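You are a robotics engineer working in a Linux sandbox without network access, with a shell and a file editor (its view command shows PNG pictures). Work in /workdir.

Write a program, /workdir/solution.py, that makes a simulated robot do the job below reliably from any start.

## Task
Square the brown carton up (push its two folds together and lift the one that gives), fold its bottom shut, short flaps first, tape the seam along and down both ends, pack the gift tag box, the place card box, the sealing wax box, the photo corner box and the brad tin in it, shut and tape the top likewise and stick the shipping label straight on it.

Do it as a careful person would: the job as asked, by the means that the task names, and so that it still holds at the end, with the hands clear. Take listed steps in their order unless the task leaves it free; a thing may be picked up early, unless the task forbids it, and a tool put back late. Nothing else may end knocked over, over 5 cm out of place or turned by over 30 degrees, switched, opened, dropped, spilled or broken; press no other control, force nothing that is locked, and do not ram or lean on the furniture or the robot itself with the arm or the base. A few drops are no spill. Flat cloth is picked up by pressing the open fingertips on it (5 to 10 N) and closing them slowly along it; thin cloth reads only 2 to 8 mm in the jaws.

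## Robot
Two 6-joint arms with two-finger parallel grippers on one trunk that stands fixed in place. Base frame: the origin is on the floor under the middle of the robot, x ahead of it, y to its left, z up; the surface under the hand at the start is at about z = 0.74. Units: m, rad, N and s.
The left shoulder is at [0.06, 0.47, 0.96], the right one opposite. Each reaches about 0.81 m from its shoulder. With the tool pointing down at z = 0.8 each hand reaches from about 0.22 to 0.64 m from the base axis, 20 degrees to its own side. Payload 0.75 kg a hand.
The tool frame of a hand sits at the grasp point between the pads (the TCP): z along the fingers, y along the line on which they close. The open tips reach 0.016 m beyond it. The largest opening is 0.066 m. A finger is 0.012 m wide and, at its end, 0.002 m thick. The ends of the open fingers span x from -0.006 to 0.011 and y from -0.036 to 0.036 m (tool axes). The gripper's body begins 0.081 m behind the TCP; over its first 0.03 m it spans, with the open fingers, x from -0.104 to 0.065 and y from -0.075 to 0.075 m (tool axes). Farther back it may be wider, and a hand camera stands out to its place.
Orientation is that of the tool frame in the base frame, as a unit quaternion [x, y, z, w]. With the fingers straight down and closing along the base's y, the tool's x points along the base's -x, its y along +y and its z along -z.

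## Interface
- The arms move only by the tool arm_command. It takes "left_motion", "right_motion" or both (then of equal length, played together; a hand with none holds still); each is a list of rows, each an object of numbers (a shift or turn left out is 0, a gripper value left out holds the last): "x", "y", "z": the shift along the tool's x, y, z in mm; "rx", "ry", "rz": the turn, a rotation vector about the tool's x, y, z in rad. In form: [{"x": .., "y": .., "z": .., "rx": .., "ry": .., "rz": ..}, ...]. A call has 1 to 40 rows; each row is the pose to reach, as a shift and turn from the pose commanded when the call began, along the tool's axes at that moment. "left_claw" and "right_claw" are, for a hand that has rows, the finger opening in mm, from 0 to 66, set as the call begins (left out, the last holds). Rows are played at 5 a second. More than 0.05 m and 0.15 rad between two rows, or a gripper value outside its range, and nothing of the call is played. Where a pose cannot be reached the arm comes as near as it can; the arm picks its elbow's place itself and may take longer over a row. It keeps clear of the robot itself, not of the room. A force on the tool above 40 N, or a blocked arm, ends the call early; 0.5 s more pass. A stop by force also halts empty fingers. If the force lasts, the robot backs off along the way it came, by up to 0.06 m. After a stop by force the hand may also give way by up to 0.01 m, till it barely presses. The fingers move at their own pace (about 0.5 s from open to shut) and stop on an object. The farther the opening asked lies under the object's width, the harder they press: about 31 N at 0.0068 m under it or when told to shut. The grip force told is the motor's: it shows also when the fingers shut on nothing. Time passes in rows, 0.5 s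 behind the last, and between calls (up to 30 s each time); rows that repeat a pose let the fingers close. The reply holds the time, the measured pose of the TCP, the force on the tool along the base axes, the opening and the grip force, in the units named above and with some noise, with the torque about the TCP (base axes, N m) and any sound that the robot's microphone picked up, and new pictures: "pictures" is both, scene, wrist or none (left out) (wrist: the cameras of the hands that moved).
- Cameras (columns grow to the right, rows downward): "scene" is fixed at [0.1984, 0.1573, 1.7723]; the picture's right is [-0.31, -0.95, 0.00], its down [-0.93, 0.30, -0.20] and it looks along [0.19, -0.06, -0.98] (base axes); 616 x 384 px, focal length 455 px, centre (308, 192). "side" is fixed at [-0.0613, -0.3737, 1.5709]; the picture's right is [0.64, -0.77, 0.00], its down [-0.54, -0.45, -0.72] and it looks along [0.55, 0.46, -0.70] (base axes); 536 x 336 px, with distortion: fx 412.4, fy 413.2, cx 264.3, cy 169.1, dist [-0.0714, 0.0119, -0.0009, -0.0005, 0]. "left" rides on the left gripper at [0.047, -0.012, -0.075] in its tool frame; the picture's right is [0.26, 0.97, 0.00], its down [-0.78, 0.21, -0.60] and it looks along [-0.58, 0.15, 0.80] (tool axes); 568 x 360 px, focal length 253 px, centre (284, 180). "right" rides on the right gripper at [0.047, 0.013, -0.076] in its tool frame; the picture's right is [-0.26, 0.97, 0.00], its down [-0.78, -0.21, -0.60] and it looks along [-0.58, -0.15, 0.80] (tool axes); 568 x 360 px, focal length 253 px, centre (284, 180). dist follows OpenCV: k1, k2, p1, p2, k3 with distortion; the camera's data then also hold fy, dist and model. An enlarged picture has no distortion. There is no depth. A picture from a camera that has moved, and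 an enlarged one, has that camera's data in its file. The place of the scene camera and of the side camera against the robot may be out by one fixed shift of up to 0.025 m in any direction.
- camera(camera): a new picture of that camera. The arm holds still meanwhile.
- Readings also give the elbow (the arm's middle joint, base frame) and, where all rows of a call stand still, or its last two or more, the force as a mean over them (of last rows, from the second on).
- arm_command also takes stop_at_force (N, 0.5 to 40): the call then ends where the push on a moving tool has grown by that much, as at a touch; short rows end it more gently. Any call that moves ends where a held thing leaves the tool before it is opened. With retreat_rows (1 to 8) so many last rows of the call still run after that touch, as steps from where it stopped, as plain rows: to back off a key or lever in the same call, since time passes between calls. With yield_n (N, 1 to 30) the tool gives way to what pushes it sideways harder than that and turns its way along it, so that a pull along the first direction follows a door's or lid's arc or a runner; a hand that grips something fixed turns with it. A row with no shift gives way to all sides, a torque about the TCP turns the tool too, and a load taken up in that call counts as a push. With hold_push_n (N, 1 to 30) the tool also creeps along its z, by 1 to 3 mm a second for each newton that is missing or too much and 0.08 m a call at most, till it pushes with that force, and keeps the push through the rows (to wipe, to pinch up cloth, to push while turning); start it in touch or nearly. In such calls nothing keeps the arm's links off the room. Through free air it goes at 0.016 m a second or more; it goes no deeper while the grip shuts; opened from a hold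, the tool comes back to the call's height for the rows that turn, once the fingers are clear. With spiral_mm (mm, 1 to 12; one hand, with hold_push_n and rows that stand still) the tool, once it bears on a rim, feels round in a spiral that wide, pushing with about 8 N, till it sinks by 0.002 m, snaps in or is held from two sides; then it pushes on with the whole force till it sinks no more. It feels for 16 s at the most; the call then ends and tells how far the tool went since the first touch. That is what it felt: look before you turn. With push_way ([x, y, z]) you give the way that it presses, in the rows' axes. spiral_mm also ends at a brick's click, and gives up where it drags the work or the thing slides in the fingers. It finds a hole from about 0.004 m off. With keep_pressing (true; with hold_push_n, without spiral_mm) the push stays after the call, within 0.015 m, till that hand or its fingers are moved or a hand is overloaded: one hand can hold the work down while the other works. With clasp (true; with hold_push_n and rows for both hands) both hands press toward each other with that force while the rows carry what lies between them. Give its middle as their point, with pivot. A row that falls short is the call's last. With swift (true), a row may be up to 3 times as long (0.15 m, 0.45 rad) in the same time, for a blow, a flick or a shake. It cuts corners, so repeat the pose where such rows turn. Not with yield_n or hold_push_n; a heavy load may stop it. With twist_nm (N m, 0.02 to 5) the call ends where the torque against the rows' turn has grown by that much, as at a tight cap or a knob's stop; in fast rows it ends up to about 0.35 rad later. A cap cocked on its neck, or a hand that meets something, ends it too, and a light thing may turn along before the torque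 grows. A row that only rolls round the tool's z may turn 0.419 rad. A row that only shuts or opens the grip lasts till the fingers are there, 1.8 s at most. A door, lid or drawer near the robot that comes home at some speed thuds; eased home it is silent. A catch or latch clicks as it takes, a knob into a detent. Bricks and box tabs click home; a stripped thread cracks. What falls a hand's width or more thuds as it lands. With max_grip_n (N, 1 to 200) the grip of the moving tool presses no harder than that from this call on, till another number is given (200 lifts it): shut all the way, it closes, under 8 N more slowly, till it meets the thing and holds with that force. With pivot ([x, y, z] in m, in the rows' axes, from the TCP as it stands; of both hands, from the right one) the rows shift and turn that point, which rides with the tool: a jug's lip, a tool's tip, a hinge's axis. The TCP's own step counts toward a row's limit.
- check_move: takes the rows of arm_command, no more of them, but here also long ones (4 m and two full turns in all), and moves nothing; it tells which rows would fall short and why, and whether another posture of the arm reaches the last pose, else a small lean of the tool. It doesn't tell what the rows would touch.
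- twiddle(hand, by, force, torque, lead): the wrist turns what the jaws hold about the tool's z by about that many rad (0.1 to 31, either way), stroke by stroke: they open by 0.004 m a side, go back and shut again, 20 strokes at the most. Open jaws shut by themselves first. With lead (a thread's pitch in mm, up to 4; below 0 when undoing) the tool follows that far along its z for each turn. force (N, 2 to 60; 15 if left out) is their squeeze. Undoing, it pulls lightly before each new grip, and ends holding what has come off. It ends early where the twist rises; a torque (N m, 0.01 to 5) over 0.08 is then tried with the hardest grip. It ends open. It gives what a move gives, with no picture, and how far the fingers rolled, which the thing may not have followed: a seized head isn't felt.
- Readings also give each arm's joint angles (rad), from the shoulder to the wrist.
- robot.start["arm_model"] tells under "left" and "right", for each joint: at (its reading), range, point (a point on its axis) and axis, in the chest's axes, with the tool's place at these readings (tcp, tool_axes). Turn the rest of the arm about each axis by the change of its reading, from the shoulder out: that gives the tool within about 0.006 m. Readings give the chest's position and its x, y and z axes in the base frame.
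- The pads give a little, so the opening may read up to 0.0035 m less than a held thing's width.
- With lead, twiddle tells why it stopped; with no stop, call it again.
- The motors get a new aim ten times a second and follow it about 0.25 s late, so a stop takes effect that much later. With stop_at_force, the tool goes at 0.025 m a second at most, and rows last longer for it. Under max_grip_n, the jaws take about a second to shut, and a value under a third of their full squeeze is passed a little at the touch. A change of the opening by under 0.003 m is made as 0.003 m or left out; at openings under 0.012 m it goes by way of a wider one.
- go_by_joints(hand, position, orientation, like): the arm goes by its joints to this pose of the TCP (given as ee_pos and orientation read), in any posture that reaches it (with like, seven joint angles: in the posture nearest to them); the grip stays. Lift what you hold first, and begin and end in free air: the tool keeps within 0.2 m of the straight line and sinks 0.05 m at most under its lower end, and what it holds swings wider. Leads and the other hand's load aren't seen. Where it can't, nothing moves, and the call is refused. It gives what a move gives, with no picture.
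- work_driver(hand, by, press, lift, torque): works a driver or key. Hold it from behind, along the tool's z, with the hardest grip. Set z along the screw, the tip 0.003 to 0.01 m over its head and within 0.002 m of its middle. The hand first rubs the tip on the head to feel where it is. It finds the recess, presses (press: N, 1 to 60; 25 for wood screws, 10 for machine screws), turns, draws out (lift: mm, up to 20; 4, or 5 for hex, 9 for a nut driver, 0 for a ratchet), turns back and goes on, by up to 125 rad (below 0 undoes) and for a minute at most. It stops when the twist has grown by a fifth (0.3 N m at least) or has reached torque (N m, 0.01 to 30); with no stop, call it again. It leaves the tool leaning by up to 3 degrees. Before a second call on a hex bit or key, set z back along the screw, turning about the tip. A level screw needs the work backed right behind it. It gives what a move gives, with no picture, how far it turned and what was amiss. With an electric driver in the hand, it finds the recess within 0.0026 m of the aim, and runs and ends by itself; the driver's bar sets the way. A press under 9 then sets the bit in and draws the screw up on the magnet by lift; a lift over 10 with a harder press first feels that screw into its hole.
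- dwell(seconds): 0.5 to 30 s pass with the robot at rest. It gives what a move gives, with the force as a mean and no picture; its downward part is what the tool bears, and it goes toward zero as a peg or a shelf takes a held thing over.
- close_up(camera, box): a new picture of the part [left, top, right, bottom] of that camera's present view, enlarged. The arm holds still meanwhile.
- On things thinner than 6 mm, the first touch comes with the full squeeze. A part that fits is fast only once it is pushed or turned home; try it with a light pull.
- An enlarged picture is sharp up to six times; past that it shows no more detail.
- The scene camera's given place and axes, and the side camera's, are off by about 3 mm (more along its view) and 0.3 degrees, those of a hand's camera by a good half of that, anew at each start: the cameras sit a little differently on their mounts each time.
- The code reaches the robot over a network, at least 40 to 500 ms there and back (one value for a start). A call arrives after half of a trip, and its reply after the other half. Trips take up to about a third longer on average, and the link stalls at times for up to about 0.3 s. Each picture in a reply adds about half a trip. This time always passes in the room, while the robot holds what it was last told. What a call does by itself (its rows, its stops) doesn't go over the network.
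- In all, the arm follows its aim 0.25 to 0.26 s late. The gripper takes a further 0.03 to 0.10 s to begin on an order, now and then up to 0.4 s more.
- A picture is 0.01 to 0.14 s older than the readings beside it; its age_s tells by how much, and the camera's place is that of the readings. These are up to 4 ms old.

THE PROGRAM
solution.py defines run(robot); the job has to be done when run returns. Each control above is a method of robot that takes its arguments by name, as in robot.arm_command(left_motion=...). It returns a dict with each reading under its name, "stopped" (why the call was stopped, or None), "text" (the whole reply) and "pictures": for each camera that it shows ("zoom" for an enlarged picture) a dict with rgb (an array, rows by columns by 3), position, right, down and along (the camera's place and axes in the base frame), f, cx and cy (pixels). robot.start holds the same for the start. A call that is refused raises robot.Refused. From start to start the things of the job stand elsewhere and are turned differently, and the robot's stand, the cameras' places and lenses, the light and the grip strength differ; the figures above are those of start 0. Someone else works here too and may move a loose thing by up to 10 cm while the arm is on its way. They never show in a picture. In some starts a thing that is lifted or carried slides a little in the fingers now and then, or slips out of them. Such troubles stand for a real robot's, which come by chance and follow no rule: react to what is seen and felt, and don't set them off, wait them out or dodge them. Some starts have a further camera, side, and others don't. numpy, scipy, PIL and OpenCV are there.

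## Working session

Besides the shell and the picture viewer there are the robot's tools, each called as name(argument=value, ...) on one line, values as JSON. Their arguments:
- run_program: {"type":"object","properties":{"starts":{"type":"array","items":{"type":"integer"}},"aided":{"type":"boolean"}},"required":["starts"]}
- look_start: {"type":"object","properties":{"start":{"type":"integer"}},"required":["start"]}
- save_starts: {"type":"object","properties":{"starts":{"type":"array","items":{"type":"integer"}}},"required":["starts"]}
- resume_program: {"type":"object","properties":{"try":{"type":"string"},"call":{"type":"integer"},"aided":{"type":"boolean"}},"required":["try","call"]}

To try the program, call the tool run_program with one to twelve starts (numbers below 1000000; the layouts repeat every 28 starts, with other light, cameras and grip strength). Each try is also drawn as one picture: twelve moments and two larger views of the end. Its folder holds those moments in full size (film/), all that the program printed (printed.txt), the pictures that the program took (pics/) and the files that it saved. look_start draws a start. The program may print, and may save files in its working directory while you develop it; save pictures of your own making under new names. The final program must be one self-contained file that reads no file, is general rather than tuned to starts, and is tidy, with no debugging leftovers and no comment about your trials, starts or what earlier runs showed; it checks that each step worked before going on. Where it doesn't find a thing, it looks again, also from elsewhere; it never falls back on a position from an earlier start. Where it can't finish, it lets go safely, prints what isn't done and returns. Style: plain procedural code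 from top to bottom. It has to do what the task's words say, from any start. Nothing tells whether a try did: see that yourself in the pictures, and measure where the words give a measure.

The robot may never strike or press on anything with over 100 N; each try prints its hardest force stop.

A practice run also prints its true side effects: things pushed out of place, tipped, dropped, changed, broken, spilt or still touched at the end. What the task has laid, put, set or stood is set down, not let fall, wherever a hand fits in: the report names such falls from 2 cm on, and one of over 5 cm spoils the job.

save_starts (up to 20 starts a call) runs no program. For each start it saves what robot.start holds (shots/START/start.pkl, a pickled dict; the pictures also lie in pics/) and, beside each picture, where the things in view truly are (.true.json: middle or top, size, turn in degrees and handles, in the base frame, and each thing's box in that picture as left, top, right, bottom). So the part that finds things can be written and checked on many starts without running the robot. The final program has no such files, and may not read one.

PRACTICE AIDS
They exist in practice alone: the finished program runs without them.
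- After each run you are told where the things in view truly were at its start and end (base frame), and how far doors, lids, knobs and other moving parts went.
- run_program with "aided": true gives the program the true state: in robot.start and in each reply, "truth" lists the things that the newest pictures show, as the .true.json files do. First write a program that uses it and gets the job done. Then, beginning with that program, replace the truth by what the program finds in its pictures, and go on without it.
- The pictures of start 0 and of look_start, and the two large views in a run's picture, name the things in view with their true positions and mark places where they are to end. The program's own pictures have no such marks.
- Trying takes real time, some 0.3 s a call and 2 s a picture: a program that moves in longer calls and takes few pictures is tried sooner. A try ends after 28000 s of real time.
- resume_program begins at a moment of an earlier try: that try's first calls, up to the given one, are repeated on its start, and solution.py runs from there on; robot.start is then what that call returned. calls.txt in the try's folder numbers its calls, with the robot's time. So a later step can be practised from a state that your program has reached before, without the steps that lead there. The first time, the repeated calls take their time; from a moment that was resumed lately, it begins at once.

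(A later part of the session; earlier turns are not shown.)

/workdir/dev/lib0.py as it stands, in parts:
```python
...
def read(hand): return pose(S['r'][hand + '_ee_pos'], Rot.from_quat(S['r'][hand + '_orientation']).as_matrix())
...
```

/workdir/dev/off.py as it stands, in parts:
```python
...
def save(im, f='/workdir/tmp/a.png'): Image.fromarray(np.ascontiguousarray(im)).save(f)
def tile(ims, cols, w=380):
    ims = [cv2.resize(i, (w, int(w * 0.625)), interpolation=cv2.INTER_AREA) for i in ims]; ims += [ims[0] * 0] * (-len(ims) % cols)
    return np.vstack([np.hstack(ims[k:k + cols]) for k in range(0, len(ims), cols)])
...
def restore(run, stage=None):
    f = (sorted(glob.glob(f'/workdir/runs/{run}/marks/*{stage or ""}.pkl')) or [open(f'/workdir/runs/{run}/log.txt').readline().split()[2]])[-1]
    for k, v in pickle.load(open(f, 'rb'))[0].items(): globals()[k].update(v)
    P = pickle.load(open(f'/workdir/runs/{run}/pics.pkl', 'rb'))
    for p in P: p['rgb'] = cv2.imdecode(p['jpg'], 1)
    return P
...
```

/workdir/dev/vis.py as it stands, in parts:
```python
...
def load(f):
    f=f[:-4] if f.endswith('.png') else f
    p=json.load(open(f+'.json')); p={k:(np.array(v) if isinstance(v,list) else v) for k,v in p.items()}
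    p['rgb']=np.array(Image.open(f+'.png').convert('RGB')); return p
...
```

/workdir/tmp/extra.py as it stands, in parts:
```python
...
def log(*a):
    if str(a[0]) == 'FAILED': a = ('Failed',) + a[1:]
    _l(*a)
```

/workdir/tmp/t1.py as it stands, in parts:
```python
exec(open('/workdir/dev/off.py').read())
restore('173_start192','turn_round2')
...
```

```bash
cd /workdir && rm -f tmp/extra.py && cat > tmp/t2.py <<'EOF'
exec(open('/workdir/dev/off.py').read())
import os
ims=[]
for d in sorted(glob.glob('/workdir/runs/175_start*')):
    L=open(d+'/log.txt').read().split('\n')
    if 'False' not in ''.join(l for l in L if 'RESULT' in l): continue
    P=pickle.load(open(d+'/pics.pkl','rb')); st=P[-1]['stage']
    t=[float(l.split()[0]) for l in L if 'MARK drop' in l][-1]
    Q=[p for p in P if p['clock']>=t-0.6 and p['camera']=='scene']
    p=min(Q[:5], key=lambda p:p['f']); im=cv2.imdecode(p['jpg'],1).copy()
    drop=[l for l in L if ' DROP ' in l][-1]
    cv2.putText(im, d[-3:]+drop[9:], (4,24), 0, 0.8, (255,255,0), 2); ims.append(im)
save(tile(ims,3,560))
EOF
python3 tmp/t2.py
```

```text
Traceback (most recent call last):
  File "/workdir/tmp/t2.py", line 13, in <module>
    save(tile(ims,3,560))
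         ~~~~^^^^^^^^^^^
  File "<string>", line 12, in tile
IndexError: list index out of range
```

View /workdir/tmp/a.png

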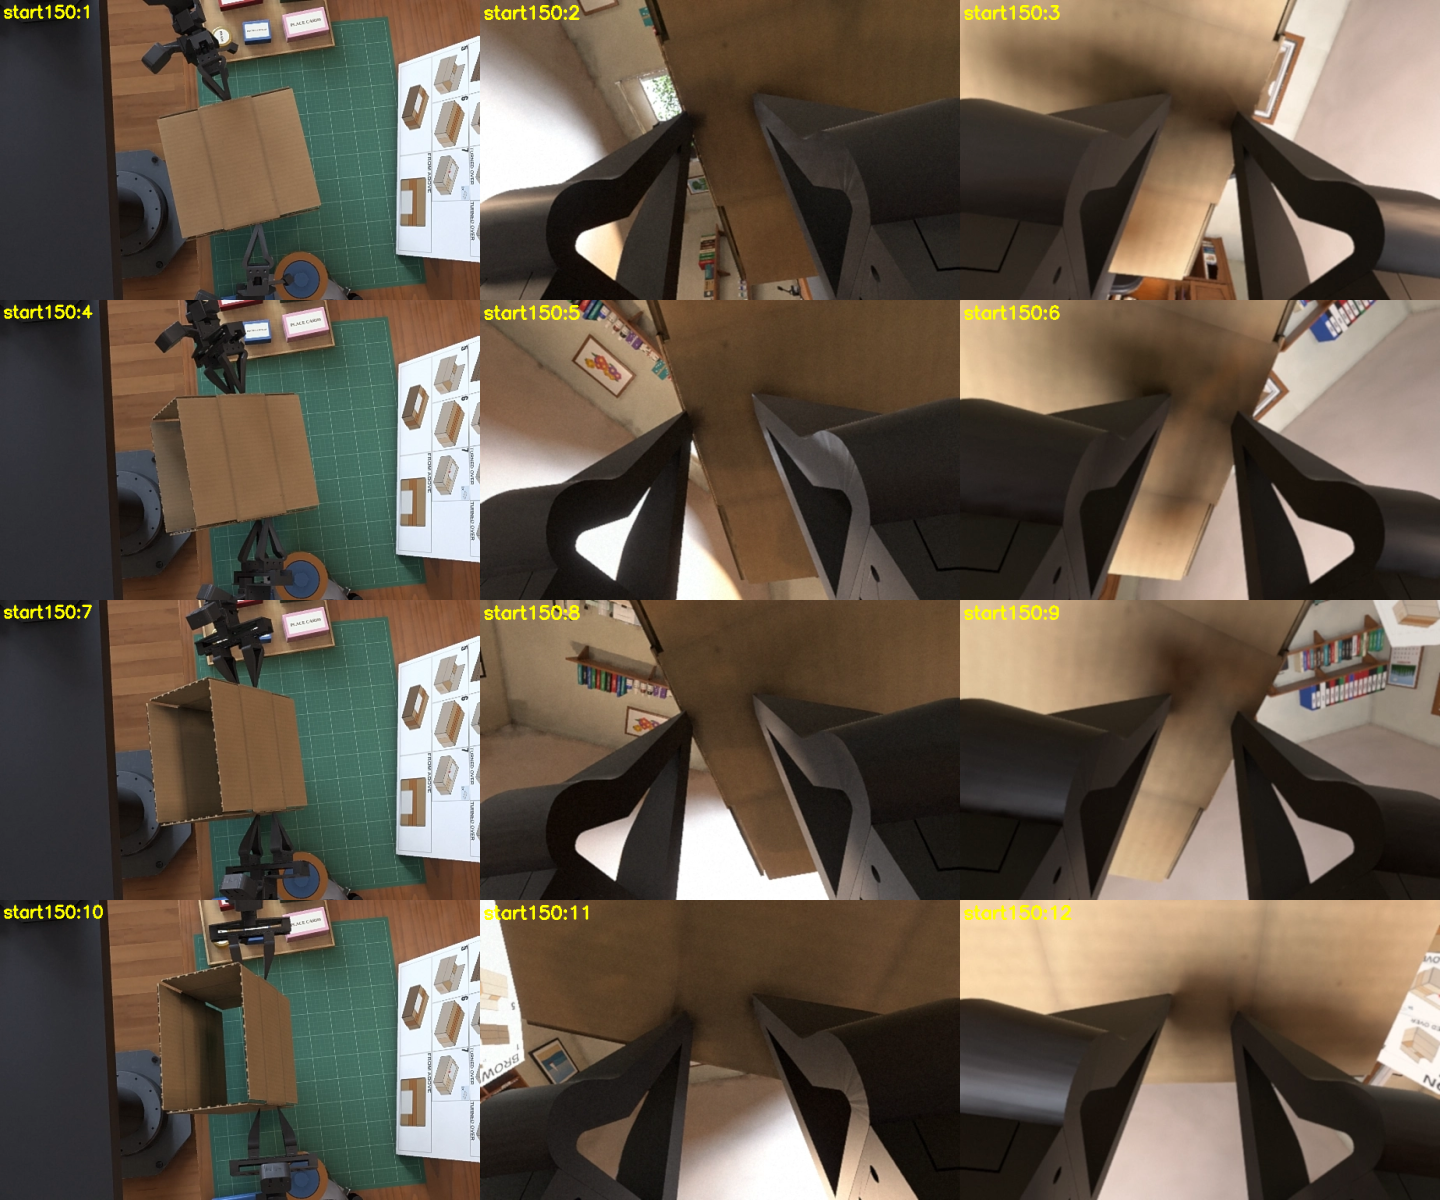

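```bash
cd /workdir && grep -h "RESULT" runs/175_start12[0-4]/log.txt; sed -i "s/if 'False' not in ''.join/if 'None' not in ''.join/" tmp/t2.py && python3 tmp/t2.py
```

```text
 536 RESULT 0 B True 156
1365 RESULT 1 B None 744
 435 RESULT 0 C True 139
 631 RESULT 1 C True 131
 860 RESULT 2 B True 149
1048 RESULT 3 B True 102
1333 RESULT 4 B True 204
1551 RESULT 5 D True 133
 982 RESULT 0 C True 225
1740 RESULT 1 B None 663
 316 RESULT 0 D True 26
 495 RESULT 1 C True 135
1237 RESULT 2 B None 703
1052 RESULT 0 B None 736
```

View /workdir/tmp/a.png

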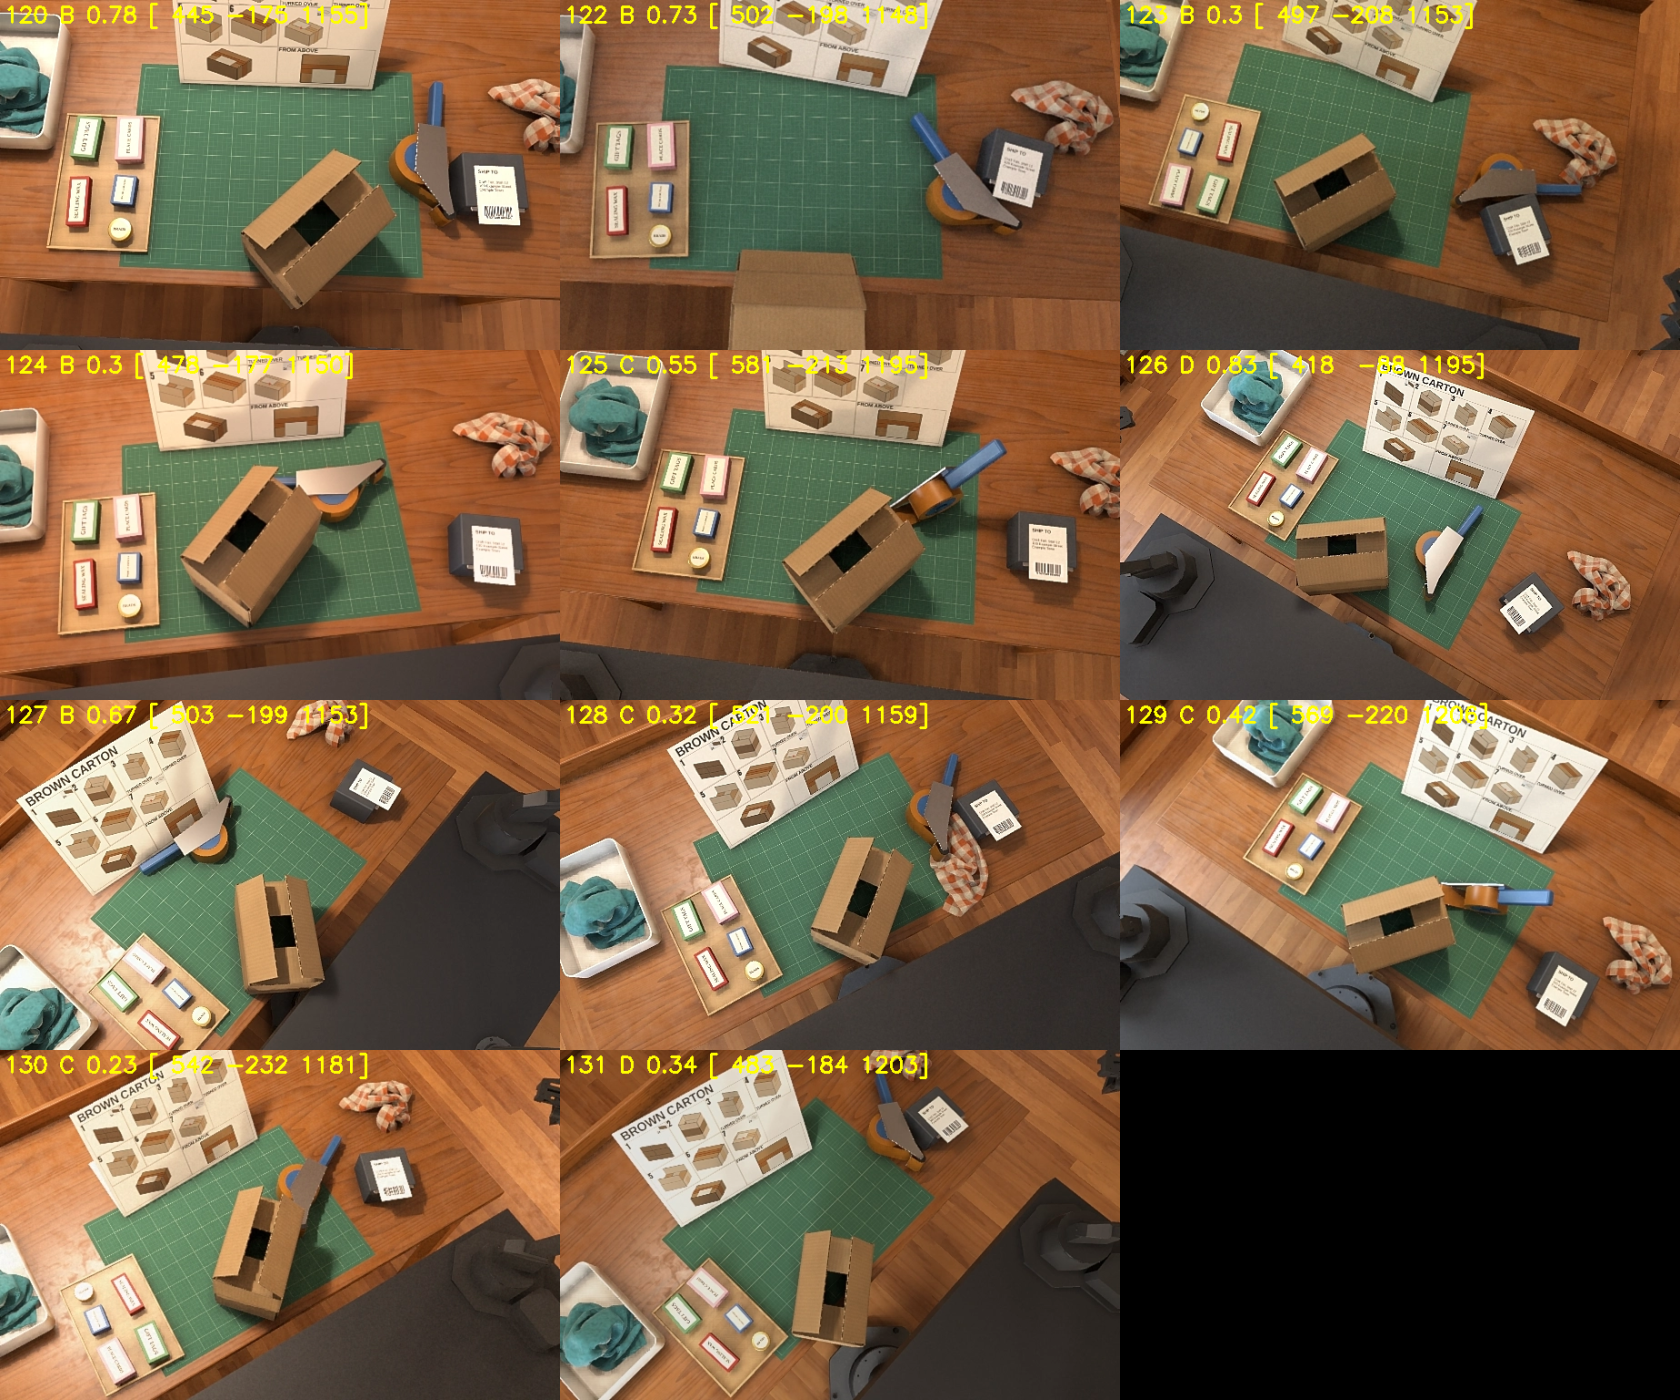

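```bash
cd /workdir && for s in 120 122 123 124 125 126 127 128 129 130 131; do echo "== $s"; n=$(grep -n "MARK drop" runs/175_start$s/log.txt | tail -1 | cut -d: -f1); tail -n +$n runs/175_start$s/log.txt | grep "fit_gun\|Failed\|SLIDE\|DRAG\|STOP" | sed -E "s/Failed drop[0-9] //; s/\['[a-z_]+:.*//; s/stopped.*limit at 40//; s/ +/ /g; s/'//g" | cut -c1-125 | head -7; done
```

```text
== 120
 621 fit_gun [100] (face down, 1473, [543, -195, -186]) (flat, 609, [544, -194, 152])
 621 fit_gun [101] (face down, 5603, [544, -194, -187]) (flat, 2684, [545, -193, -208])
 634 fit_gun [101, 102] (face down, 5409, [544, -194, -187]) (on its back, -655, [549, -253, -175])
 640 SLIDE face down tip [-0.02 0.05 0.02] [ 544 -194 -187] [ 303 -215 173]
 668 fit_gun [109] (face down, 1479, [542, -195, -186]) (flat, 623, [544, -194, 152])
 668 fit_gun [110] (face down, 5676, [544, -194, -187]) (flat, 2757, [545, -193, -208])
 680 fit_gun [110, 111] (face down, 5490, [543, -194, -187]) ( at 27 degrees, -117, [698, -291, -187])
== 122
1076 fit_gun [132] (face down, 1802, [531, -275, -146]) (l at 3 degrees, 264, [502, -225, -169])
1076 fit_gun [133] (face down, 6714, [532, -275, -146]) (l at 3 degrees, 987, [501, -224, -170])
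1094 fit_gun [133, 134] (face down, 7719, [533, -274, -146]) (flat, -4002, [529, -272, -169])
1101 SLIDE face down tip [-0.01 0.33 0.89] [ 533 -274 -146] [ 460 -174 167]
1101 fit_gun [139] (face down, 1791, [530, -276, -146]) ( at -9 degrees, 245, [505, -226, -174])
1101 fit_gun [140] (face down, 6767, [530, -275, -147]) (l at 3 degrees, 938, [502, -226, -169])
1122 fit_gun [140, 141] (face down, 7843, [530, -275, -147]) (flat, -4043, [529, -273, -170])
== 123
 534 fit_gun [92] (face down, 815, [505, -397, 101]) (at -21 degrees, 387, [520, -645, -81])
 534 fit_gun [93] (face down, 3308, [502, -398, 102]) (flat, 974, [503, -396, 81])
 548 fit_gun [93, 94] (face down, 5712, [503, -398, 102]) (on its back, 803, [451, -431, 118])
 554 SLIDE face down tip [0.05 0.29 2.37] [ 503 -398 102] [ 571 -392 84]
 585 fit_gun [99] (face down, 1011, [583, -420, 78]) (on its back, 480, [528, -423, 91])
 585 fit_gun [100] (face down, 4301, [584, -423, 76]) (flat, 2172, [584, -423, 56])
 598 fit_gun [100, 101] (face down, 7532, [585, -423, 76]) (on its back, 2774, [589, -421, 66])
== 124
 316 fit_gun [46] (on its back, 559, [185, -360, -77]) (face down, 555, [524, -154, -92])
 316 fit_gun [47] (on its back, 1706, [190, -380, 72]) (l at 3 degrees, 1635, [188, -384, 67])
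 332 fit_gun [47, 48] (on its back, 1505, [191, -365, -71]) (at -21 degrees, 1353, [189, -365, -73])
 339 SLIDE on its back tip [-0.44 -0.03 1.81] [ 191 -365 -71] [ 521 -256 6]
 368 fit_gun [55] (face down, 919, [523, -153, -94]) (on its back, 554, [186, -362, -77])
 368 fit_gun [56] (face down, 4056, [522, -153, -94]) ( at 51 degrees, -1045, [492, -171, -49])
 382 fit_gun [56, 57] (face down, 2625, [522, -153, -95]) (flat, -8219, [520, -155, -117])
== 125
 513 fit_gun [87] ( at 39 degrees, 2111, [563, -185, 125]) ( at 51 degrees, 2095, [568, -195, 122])
 513 fit_gun [88] ( at 51 degrees, 8691, [568, -194, 122]) ( at 39 degrees, 8470, [563, -184, 125])
 525 fit_gun [88, 89] ( at 51 degrees, 16009, [568, -195, 121]) ( at 39 degrees, 15193, [562, -185, 127])
 532 SLIDE on its roll at 51 degrees tip [-0.18 -0.09 1.8 ] [ 568 -195 121] [ 534 -254 85]
 571 fit_gun [99] ( at 15 degrees, 2075, [563, -203, 144]) (l at 3 degrees, 2056, [556, -197, 144])
 571 fit_gun [100] ( at 51 degrees, 8205, [573, -212, 141]) ( at 15 degrees, 8131, [563, -202, 143])
 583 fit_gun [100, 101] ( at 51 degrees, 17612, [573, -212, 139]) ( at 39 degrees, 15296, [568, -207, 143])
== 126
 314 fit_gun [51] (face down, 241, [465, -84, 171]) ( at 27 degrees, 14, [290, 187, 78])
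 314 fit_gun [52] (face down, 1116, [463, -87, 173]) ( at 27 degrees, -607, [352, 43, 311])
 327 fit_gun [52, 53] (face down, 401, [462, -87, 173]) (at -21 degrees, -13, [754, -190, 204])
 335 SLIDE face down tip [0.05 0.47 1.27] [462 -87 173] [ 407 -195 -129]
 365 fit_gun [58] (face down, 276, [354, -164, -132]) ( at 39 degrees, 0, [-109, 305, -72])
 365 fit_gun [59] (face down, 956, [355, -161, -132]) ( at 15 degrees, -2270, [334, -141, -151])
 378 fit_gun [59, 60] (face down, 906, [355, -160, -133]) (at -21 degrees, -4625, [197, -191, -162])
== 127
1085 fit_gun [151] (face down, 845, [622, -3, -103]) ( at 51 degrees, 26, [315, 176, 140])
1085 fit_gun [152] (face down, 3436, [622, -1, -104]) ( at 39 degrees, -523, [663, 72, -66])
1101 fit_gun [152, 153] (face down, 5943, [622, -1, -104]) (flat, 734, [620, 0, -126])
1109 SLIDE face down tip [-1.04 -0. 1.21] [ 622 -1 -104] [ 453 -215 3]
1141 fit_gun [160] (face down, 847, [622, -3, -103]) ( at 51 degrees, 24, [726, -424, 148])
1141 fit_gun [161] (face down, 3528, [622, -1, -104]) (flat, -427, [619, -1, -126])
1156 fit_gun [161, 162] (face down, 5966, [621, -3, -104]) (flat, 770, [620, -1, -125])
== 128
 492 fit_gun [69] (face down, 794, [493, -243, 136]) (flat, 372, [494, -242, 115])
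 492 fit_gun [70] (face down, 3308, [495, -242, 135]) (flat, 1660, [496, -242, 114])
 506 fit_gun [70, 71] (face down, 4279, [496, -242, 135]) (l at 3 degrees, -3236, [436, -280, 157])
 513 SLIDE face down tip [0.05 0.1 2.12] [ 496 -242 135] [ 533 -321 104]
 546 fit_gun [76] (face down, 627, [549, -356, 99]) ( at 27 degrees, 144, [720, -359, -182])
 546 fit_gun [77] (face down, 2762, [553, -359, 98]) ( at 51 degrees, 1726, [563, -327, -58])
 559 fit_gun [77, 78] (face down, 5099, [553, -358, 98]) (on its back, 178, [590, -377, 74])
== 129
 820 fit_gun [101] ( at 39 degrees, 1253, [572, -166, 114]) ( at 51 degrees, 1235, [576, -178, 112])
 820 fit_gun [102] ( at 51 degrees, 4224, [577, -179, 112]) ( at 39 degrees, 4183, [573, -165, 114])
 836 fit_gun [102, 103] ( at 51 degrees, 11341, [576, -179, 111]) ( at 39 degrees, 10034, [572, -167, 117])
 843 SLIDE on its roll at 51 degrees tip [-0.18 -0.12 1.94] [ 576 -179 111] [ 555 -232 80]
 897 fit_gun [113] ( at 51 degrees, 1549, [583, -188, 95]) (at -21 degrees, 1468, [578, -158, 114])
 897 fit_gun [114] ( at 51 degrees, 5316, [583, -187, 95]) (at -21 degrees, 4776, [579, -158, 112])
 914 fit_gun [114, 115] ( at 51 degrees, 12025, [583, -188, 94]) ( at 39 degrees, 9886, [583, -174, 101])
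== 130
 586 fit_gun [79] (on its back, 617, [187, -380, -76]) ( at -9 degrees, 563, [189, -397, 68])
 586 fit_gun [80] (on its back, 1900, [187, -377, -76]) ( at -9 degrees, 1791, [191, -389, 68])
 601 fit_gun [80, 81] (on its back, 2075, [189, -411, -74]) ( at 51 degrees, 1443, [172, -416, 33])
 609 SLIDE on its back tip [-0.4 -0.02 1.68] [ 189 -411 -74] [ 511 -252 -15]
 643 fit_gun [88] (on its back, 636, [190, -381, -75]) (face down, 625, [507, -226, 121])
 643 fit_gun [89] (on its back, 1976, [190, -385, -74]) ( at -9 degrees, 1834, [190, -393, 68])
 658 fit_gun [89, 90] (on its back, 2403, [189, -402, -75]) ( at 51 degrees, 1406, [172, -416, 32])
== 131
 554 fit_gun [90] (face down, 881, [572, -441, 148]) (l at 3 degrees, 351, [1136, -264, 127])
 554 fit_gun [91] (face down, 3755, [571, -440, 148]) (flat, 1502, [573, -439, 126])
 568 fit_gun [91, 92] (face down, 5067, [573, -439, 146]) (at -21 degrees, -1523, [628, -434, 115])
 574 SLIDE face down tip [-0.04 -0. 2.16] [ 573 -439 146] [ 615 -497 148]
 602 fit_gun [99] (face down, 877, [573, -441, 148]) (l at 3 degrees, 358, [1146, -253, 133])
 602 fit_gun [100] (face down, 3679, [571, -439, 148]) (flat, 1488, [575, -439, 125])
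 616 fit_gun [100, 101] (face down, 5067, [574, -440, 147]) (at -21 degrees, -1281, [626, -431, 115])
```

```bash
cd /workdir && for s in 120 122 123 124 125 126 127 128 129 130 131; do echo "== $s"; n=$(grep -n "MARK drop" runs/175_start$s/log.txt | tail -1 | cut -d: -f1); tail -n +$n runs/175_start$s/log.txt | grep "Failed\|SLIDE\|DRAG" | sed -E "s/Failed drop[0-9] [a-z_]+ //; s/\['[a-z_]+:.*//; s/stopped.*limit at 40.*/40N/; s/ +/ /g; s/'//g; s/SLIDE //; s/^ ?[0-9]+ //; s/face down/FD/; s/on its roll at/R/; s/on its back/OB/; s/ degrees//; s/\[ /[/g" | cut -c1-62 | uniq | head -8 | paste -sd';' ; done
```

```text
== 120
FD tip [-0.02 0.05 0.02] [544 -194 -187] [303 -215 173];FD tip [0.05 0.05 0.75] [543 -194 -187] [402 -117 137];FD tip [0.05 0.05 0.75] [450 -60 137] [401 -117 137];FD tip [0.05 0.03 0.77] [448 -55 139] [404 -118 137];FD tip [0.05 0.05 0.77] [455 -65 136] [405 -115 136];FD tip [0.05 0.05 0.81] [460 -49 132] [409 -122 135];FD tip [0.06 0.05 0.74] [458 -72 141] [401 -117 137];FD tip [0.05 0.05 0.65] [450 -58 133] [388 -127 141]
== 122
FD tip [-0.01 0.33 0.89] [533 -274 -146] [460 -174 167];FD tip [-0. 0.32 1.29] [530 -275 -147] [510 -167 166];FD tip [-0.17 0.35 1.61] [541 -66 166] [553 -234 -147];FD tip [-0.17 0.35 1.61] [541 -67 167] [554 -234 -147];FD tip [-0.16 0.35 1.61] [540 -68 167] [553 -234 -147];FD tip [-0.17 0.35 1.61] [541 -67 167] [554 -234 -147];FD tip [-0.17 0.34 1.58] [541 -68 167] [551 -236 -146];DRAG FD [541 -68 167] [551 -198 167]
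== 123
FD tip [0.05 0.29 2.37] [503 -398 102] [571 -392 84];FD tip [0.1 0.05 2.53] [585 -423 76] [609 -370 42];FD tip [0.05 0.05 2.83] [661 -426 32] [651 -355 19];FD tip [0.06 0.06 2.82] [681 -427 14] [650 -358 17];FD tip [0.05 0.05 2.81] [676 -435 19] [649 -357 17];FD tip [0.07 0.05 2.5 ] [668 -434 26] [605 -371 42];FD tip [0.05 0.05 2.48] [661 -426 41] [602 -369 43];FD tip [0.06 0.05 2.8 ] [654 -423 42] [648 -360 19]
== 124
OB tip [-0.44 -0.03 1.81] [191 -365 -71] [521 -256 6];FD tip [-0.03 0.05 2.05] [522 -153 -95] [503 -268 -150];FD tip [0.05 0.06 1.99] [461 -222 -145] [494 -255 -155];FD tip [0.05 0.06 1.99] [456 -194 -150] [495 -258 -155];FD tip [0.05 0.05 2. ] [459 -199 -160] [496 -266 -155];FD tip [0.05 0.05 2. ] [453 -185 -158] [495 -254 -155];FD tip [0.05 0.07 1.98] [449 -167 -156] [494 -259 -154];FD tip [0.05 0.05 2. ] [463 -201 -154] [495 -258 -155]
== 125
R 51 tip [-0.18 -0.09 1.8 ] [568 -195 121] [534 -254 85];R 51 tip [-0.09 -0.08 2.42] [573 -212 139] [633 -275 -104];R 51 [-0.02 0.03 1.56] [573 -212 139] [519 -301 76];R 51 tip [0.16 0.05 1.91] [515 -304 75] [546 -256 90];flat [0.05 0.05 1.9 ] [531 -235 87] [545 -239 90];raising 0.07 [531 -235 87];Failed stopped in row 3 (right hand): the force on the tool pa;flat [0.05 0.05 1.88] [534 -235 86] [542 -240 91]
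== 126
FD tip [0.05 0.47 1.27] [462 -87 173] [407 -195 -129];FD tip [0.05 0.47 1.28] [355 -160 -133] [408 -194 -130];Failed the right hand cannot reach [0.76 -0.53 0.98] ;Failed the tape gun is not to be seen ;Failed the right hand cannot reach [0.76 -0.53 0.98] ;Failed the tape gun is not to be seen 
== 127
FD tip [-1.04 -0. 1.21] [622 -1 -104] [453 -215 3];FD tip [-1.02 0.01 1.21] [621 -3 -104] [453 -215 3];FD tip [-1.03 0.01 1.21] [621 -3 -103] [453 -215 3];FD tip [-1.04 -0. 1.21] [622 -1 -104] [453 -215 3];FD tip [-1.03 0. 1.21] [621 -2 -104] [453 -215 3];FD tip [-1.02 0.01 1.21] [621 -3 -104] [453 -215 3];FD tip [-1.03 -0. 1.21] [621 -1 -104] [453 -215 3];FD tip [-1.03 0. 1.21] [621 -2 -104] [453 -215 3]
== 128
FD tip [0.05 0.1 2.12] [496 -242 135] [533 -321 104];FD tip [0.05 0.33 2.47] [553 -358 98] [586 -314 83];FD tip [0.05 0.05 2.91] [663 -324 86] [661 -247 31];FD tip [0.03 0.09 3.15] [698 -298 27] [692 -228 26];FD tip [0.05 0.21 3.17] [733 -302 30] [696 -252 17];FD tip [0.05 0.05 2.97] [673 -289 14] [668 -236 33];FD tip [0.05 0.22 3.17] [713 -291 32] [697 -255 16];FD tip [0.05 0.22 3.19] [719 -313 18] [700 -271 9]
== 129
R 51 tip [-0.18 -0.12 1.94] [576 -179 111] [555 -232 80];R 51 tip [0.03 0.05 2.3 ] [583 -188 94] [602 -228 75];flat [0.11 0.05 1.65] [591 -207 68] [551 -233 16];Failed stopped in row 9 (right hand): the force on the tool pa;flat [0.11 0.05 1.65] [592 -207 68] [551 -233 16];Failed stopped in row 9 (right hand): the force on the tool pa;flat [0.12 0.05 1.65] [595 -207 68] [551 -233 16];Failed stopped in row 9 (right hand): the force on the tool pa
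== 130
OB tip [-0.4 -0.02 1.68] [189 -411 -74] [511 -252 -15];OB tip [-0.4 0.06 1.64] [189 -402 -75] [503 -246 -2];OB [-0.4 -0.11 1.66] [189 -402 -75] [503 -246 -2];Failed the right arm found no way ;FD tip [0.16 0.05 2.18] [508 -225 121] [559 -192 55];FD tip [0.05 0.06 1.85] [631 -236 53] [524 -187 37];FD tip [0.05 0.05 1.93] [577 -260 34] [532 -180 40];FD tip [0.06 0.05 1.83] [575 -221 51] [522 -188 36]
== 131
FD tip [-0.04 -0. 2.16] [573 -439 146] [615 -497 148];FD tip [-0.04 0.04 2.23] [574 -440 147] [622 -459 156];FD [0.05 0.05 2.24] [574 -440 147] [652 -390 110];FD tip [0.06 0.05 1.19] [647 -390 115] [517 -250 89];FD tip [0.06 0.05 1.5 ] [602 -252 85] [565 -286 68];FD tip [0.05 0.05 1.5 ] [618 -316 65] [565 -285 68];FD tip [0.06 0.06 1.5 ] [633 -306 63] [549 -327 104];FD tip [0.15 0.05 1.51] [626 -307 97] [563 -284 75]
```

```bash
cd /workdir && cat > tmp/t3.py <<'EOF'
import glob,re,collections,sys
C=collections.Counter(); first=collections.Counter()
for f in sorted(glob.glob('/workdir/runs/%s_start*/log.txt'%sys.argv[1])):
    last=None; new=False
    for l in open(f):
        m=re.search(r'SLIDE (flat|face down|on its back|on its roll at -?\d+) ?(?:degrees)? ?(tip)?',l)
        if 'MARK drop' in l: new=True
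        if m or 'RESULT' in l and 'True' in l:
            now=m.group(1) if m else 'flat'
            if new: first[now]+=1; new=False
            if last: C[last,now]+=1
            last=now if m and m.group(2) else None
print(first); print(*sorted(C.items()),sep='\n')
EOF
python3 tmp/t3.py 175; n=$(grep -n "MARK drop" runs/175_start129/log.txt | tail -1 | cut -d: -f1); tail -n +$n runs/175_start129/log.txt | grep "STOP\|Failed" | head -3 | cut -c1-220;  n=$(grep -n "MARK drop" runs/175_start125/log.txt | tail -1 | cut -d: -f1); tail -n +$n runs/175_start125/log.txt | grep "STOP\|Failed" | head -3 | cut -c1-220; cat > tmp/t2.py <<'EOF'
exec(open('/workdir/dev/off.py').read())
ims=[]
for s,ns in ((124,(56,57,-2,-1)),(120,(101,102,-2,-1)),(129,(-3,-2)),(125,(-3,-2))):
    P=pickle.load(open('/workdir/runs/175_start%d/pics.pkl'%s,'rb'))
    for n in ns:
        im=cv2.imdecode(P[n]['jpg'],1).copy(); cv2.putText(im, '%d %d'%(s,P[n]['n']), (4,24), 0, 0.8, (255,255,0), 2); ims.append(im)
save(tile(ims,4,400))
EOF
python3 tmp/t2.py
```

```text
Counter({'flat': 10, 'face down': 8, 'on its roll at 51': 5, 'on its roll at -21': 4, 'on its back': 2})
(('face down', 'face down'), 89)
(('face down', 'on its roll at -21'), 1)
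(('on its back', 'face down'), 1)
(('on its back', 'on its back'), 2)
(('on its roll at -21', 'flat'), 4)
(('on its roll at -21', 'on its roll at -21'), 5)
(('on its roll at 27', 'on its roll at 27'), 1)
(('on its roll at 51', 'flat'), 6)
(('on its roll at 51', 'on its roll at 51'), 7)
 968 STOP arm_command stopped in row 9 (right hand): the force on the tool passed its limit at 48 l [ 258  700 1016] F[1 2 3] r [ 579 -316  833] F[-3  0  0]
 969 Failed drop1 tidy_gun Failed stopped in row 9 (right hand): the force on the tool passed its limit at 48 N (t ['tidy_gun:2100', 'handle_gun:2045', 'go:445', 'play:2654', 'play:403', 'carry_on:416']
 987 STOP arm_command stopped in row 9 (right hand): the force on the tool passed its limit at 48 l [ 264  702 1015] F[1 0 0] r [ 581 -315  833] F[0 1 1]
 681 STOP arm_command stopped in row 3 (right hand): the force on the tool passed its limit at 50 l [ 260  698 1014] F[1 0 0] r [ 561 -306  837] F[-1  1 -1]
 682 Failed drop1 tidy_gun Failed stopped in row 3 (right hand): the force on the tool passed its limit at 50 N (t ['tidy_gun:2090', 'pick_gun:1937', 'play:2654', 'play:403', 'carry_on:416']
 703 STOP go_by_joints stopped (right hand): the force on the tool passed its limit at 40 N (the r l [ 265  701 1012] F[-2 -2 -1] r [ 561 -308  838] F[3 3 3]
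```

View /workdir/tmp/a.png

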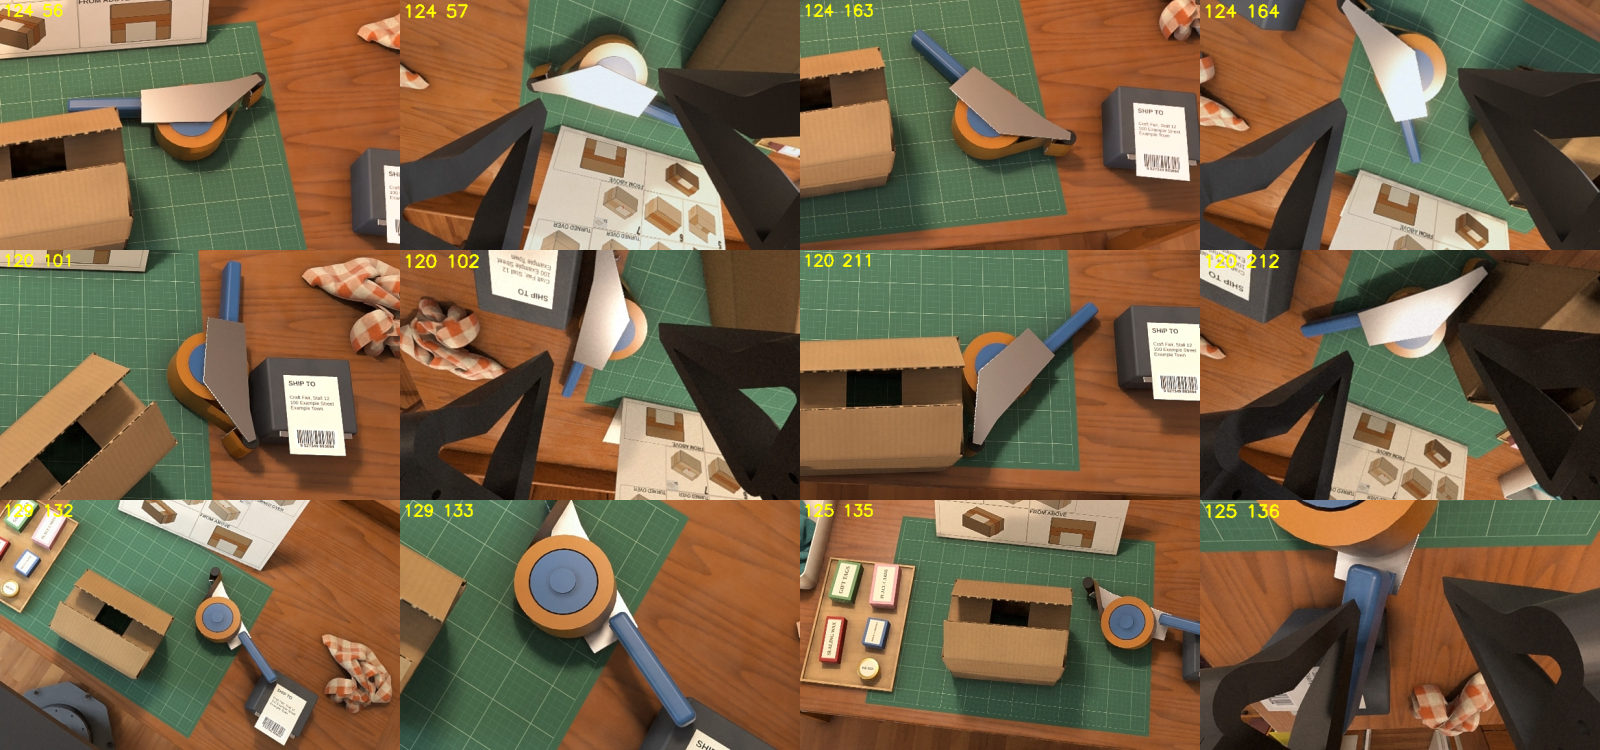

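```bash
cd /workdir && grep -n "^def " src/p3_camera.py src/p4_seeing.py | cut -d: -f3 | tr '\n' ' '; sed -n '/^def unhidden/,/^def /p;/^def scan/,/^def /p;/^def look_down/,/^def /p' src/p4_seeing.py; sed -n '/^def on_plane/,/^def /p;/^def rays/,/^def /p' src/p3_camera.py; grep -n "MAT_SIZE =" src/*.py; for s in 124 120 125 129 127 126; do echo $s $(./mc 175_start$s | tr ' ' '\n' | grep drop | tr '\n' ' '); done
```

```text
def camera_pose(picture) def take(name, box=None) def project(picture, points) def look_at(points, margin=0.03) def sample(picture, image, points, outside=0) def colours(picture, blur=0.8) def is_mat(picture) def balance_on_mat(pictures) def grid_marks(picture, most=700) def on_mat(picture, rays) def line_slant(picture) def sort_marks(picture, mat) def line_phase(picture) def phase_shift(phase) def line_misses(picture, crossing=None) def adjust(misses, start, spread, softness) def find_mat(picture) def calibrate_arm(hand, views, mat) def calibrate_scene(picture, views, mat, crossing) def join_arms(crossings) def survey(hand, mat, nudge) def calibrate() def share(picture, names) def clue(picture, names) def paint(picture, parts) def agreement(picture, parts, clues) def climb(score, x, steps, rounds=5) def on_plane(picture, pixels, z) def scan(picture, model, clues, guess, reach, turns) def disc(x, y, radius, heights) def shape_of(name) def unhidden(picture) def mat_pixels(picture, margin) def ground_of(picture, z=TABLE) def was_free_of(picture, names) def fit(name, pictures, guess, reach, swing) def find(name, picture, guess, reach=0.0, swing=0) def around(spot, reach, top=0.8) def part_of(spot, x, y, a, b, top, turn=0) def bounding(spot, points) def remember(name, spot) def look_down(spot) def glance(name, guess, reach, swing) def look_for(name, guess=None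, reach=0.13, swing=40) def apart(a, b) def still_in_view(name, hand) def find_leaflet() def carton_parts(stance, x) def card_clue(picture) def fit_carton(pictures, stance, guess, reach, swing) def at(spot, along, across, z) def expect_carton(stance, spot, flaps=None, wall=90) def see_carton(reach=0.12, swing=18, walls=(), untouched=False) def look_round() def scan(picture, model, clues, guess, reach, turns):
    """The place within reach of the guess, and the turn, at which a model agrees best with the clues."""
    found = []
    small = [cv2.resize(field.astype(np.float32), None, fx=0.5, fy=0.5, interpolation=cv2.INTER_AREA) for field in clues]
    z = np.mean(model(guess)[-1][1][:, 2])
    middle = on_plane(picture, np.array(picture['rgb'].shape[1::-1]) / 2, z)
    for turn in turns:
        image = paint(picture, model(np.r_[middle[:2], guess[2] + turn, guess[3:]]))[::2, ::2]
        u, v, w, h = cv2.boundingRect(image)
        anchor = np.clip((project(picture, middle) / 2 - [u, v]).astype(int), 0, [w - 1, h - 1])
        score = sum(cv2.filter2D(field, -1, (image[v:v + h, u:u + w] == k + 1).astype(np.float32), anchor=tuple(anchor.tolist()),
                                 borderType=cv2.BORDER_CONSTANT) for k, field in enumerate(small))
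        spots = on_plane(picture, 2 * np.stack(np.indices(score.shape)[::-1], -1), z)[..., :2]
        score[np.linalg.norm(spots - guess[:2], axis=2) > reach] = -1e9
        found.append((score.max(), np.r_[spots.reshape(-1, 2)[score.argmax()], guess[2] + turn, guess[3:]]))
    return max(found, key=lambda option: option[0])[1]


def disc(x, y, radius, heights):
def unhidden(picture):
    """The pixels that the carton does not cover."""
    return paint(picture, carton_parts(STATE['stance'], SPOT['carton']) if picture['camera'] == 'scene' and 'carton' in SPOT else []) == 0


def mat_pixels(picture, margin):
def look_down(spot):
    """A picture of the table round a spot, from the camera of the hand on that side."""
    hand = 'left' if spot[1] > 0 else 'right'
    turn = bearing(np.r_[spot[:2], 0] - SHOULDER[hand])
    if len(ARM[hand]['held']):
        return CAMERA['scene']['whole']
    approach(hand, choose(hand, [[tip(np.r_[spot[:2], 0.97] - back * heading(turn), tool(turn, tilt))]
                                 for back, tilt in ((0.02, -10), (0.06, 0), (0.12, 15), (0.22, 35))], 0.066), 0.066)
    return take(hand)


def glance(name, guess, reach, swing):
124 drop0:174
120 drop0:242 drop1:376
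125 drop0:183 drop1:311
129 drop0:198 drop1:359
127 drop0:180 drop1:284 drop2:385 drop3:533
126 drop0:201
```

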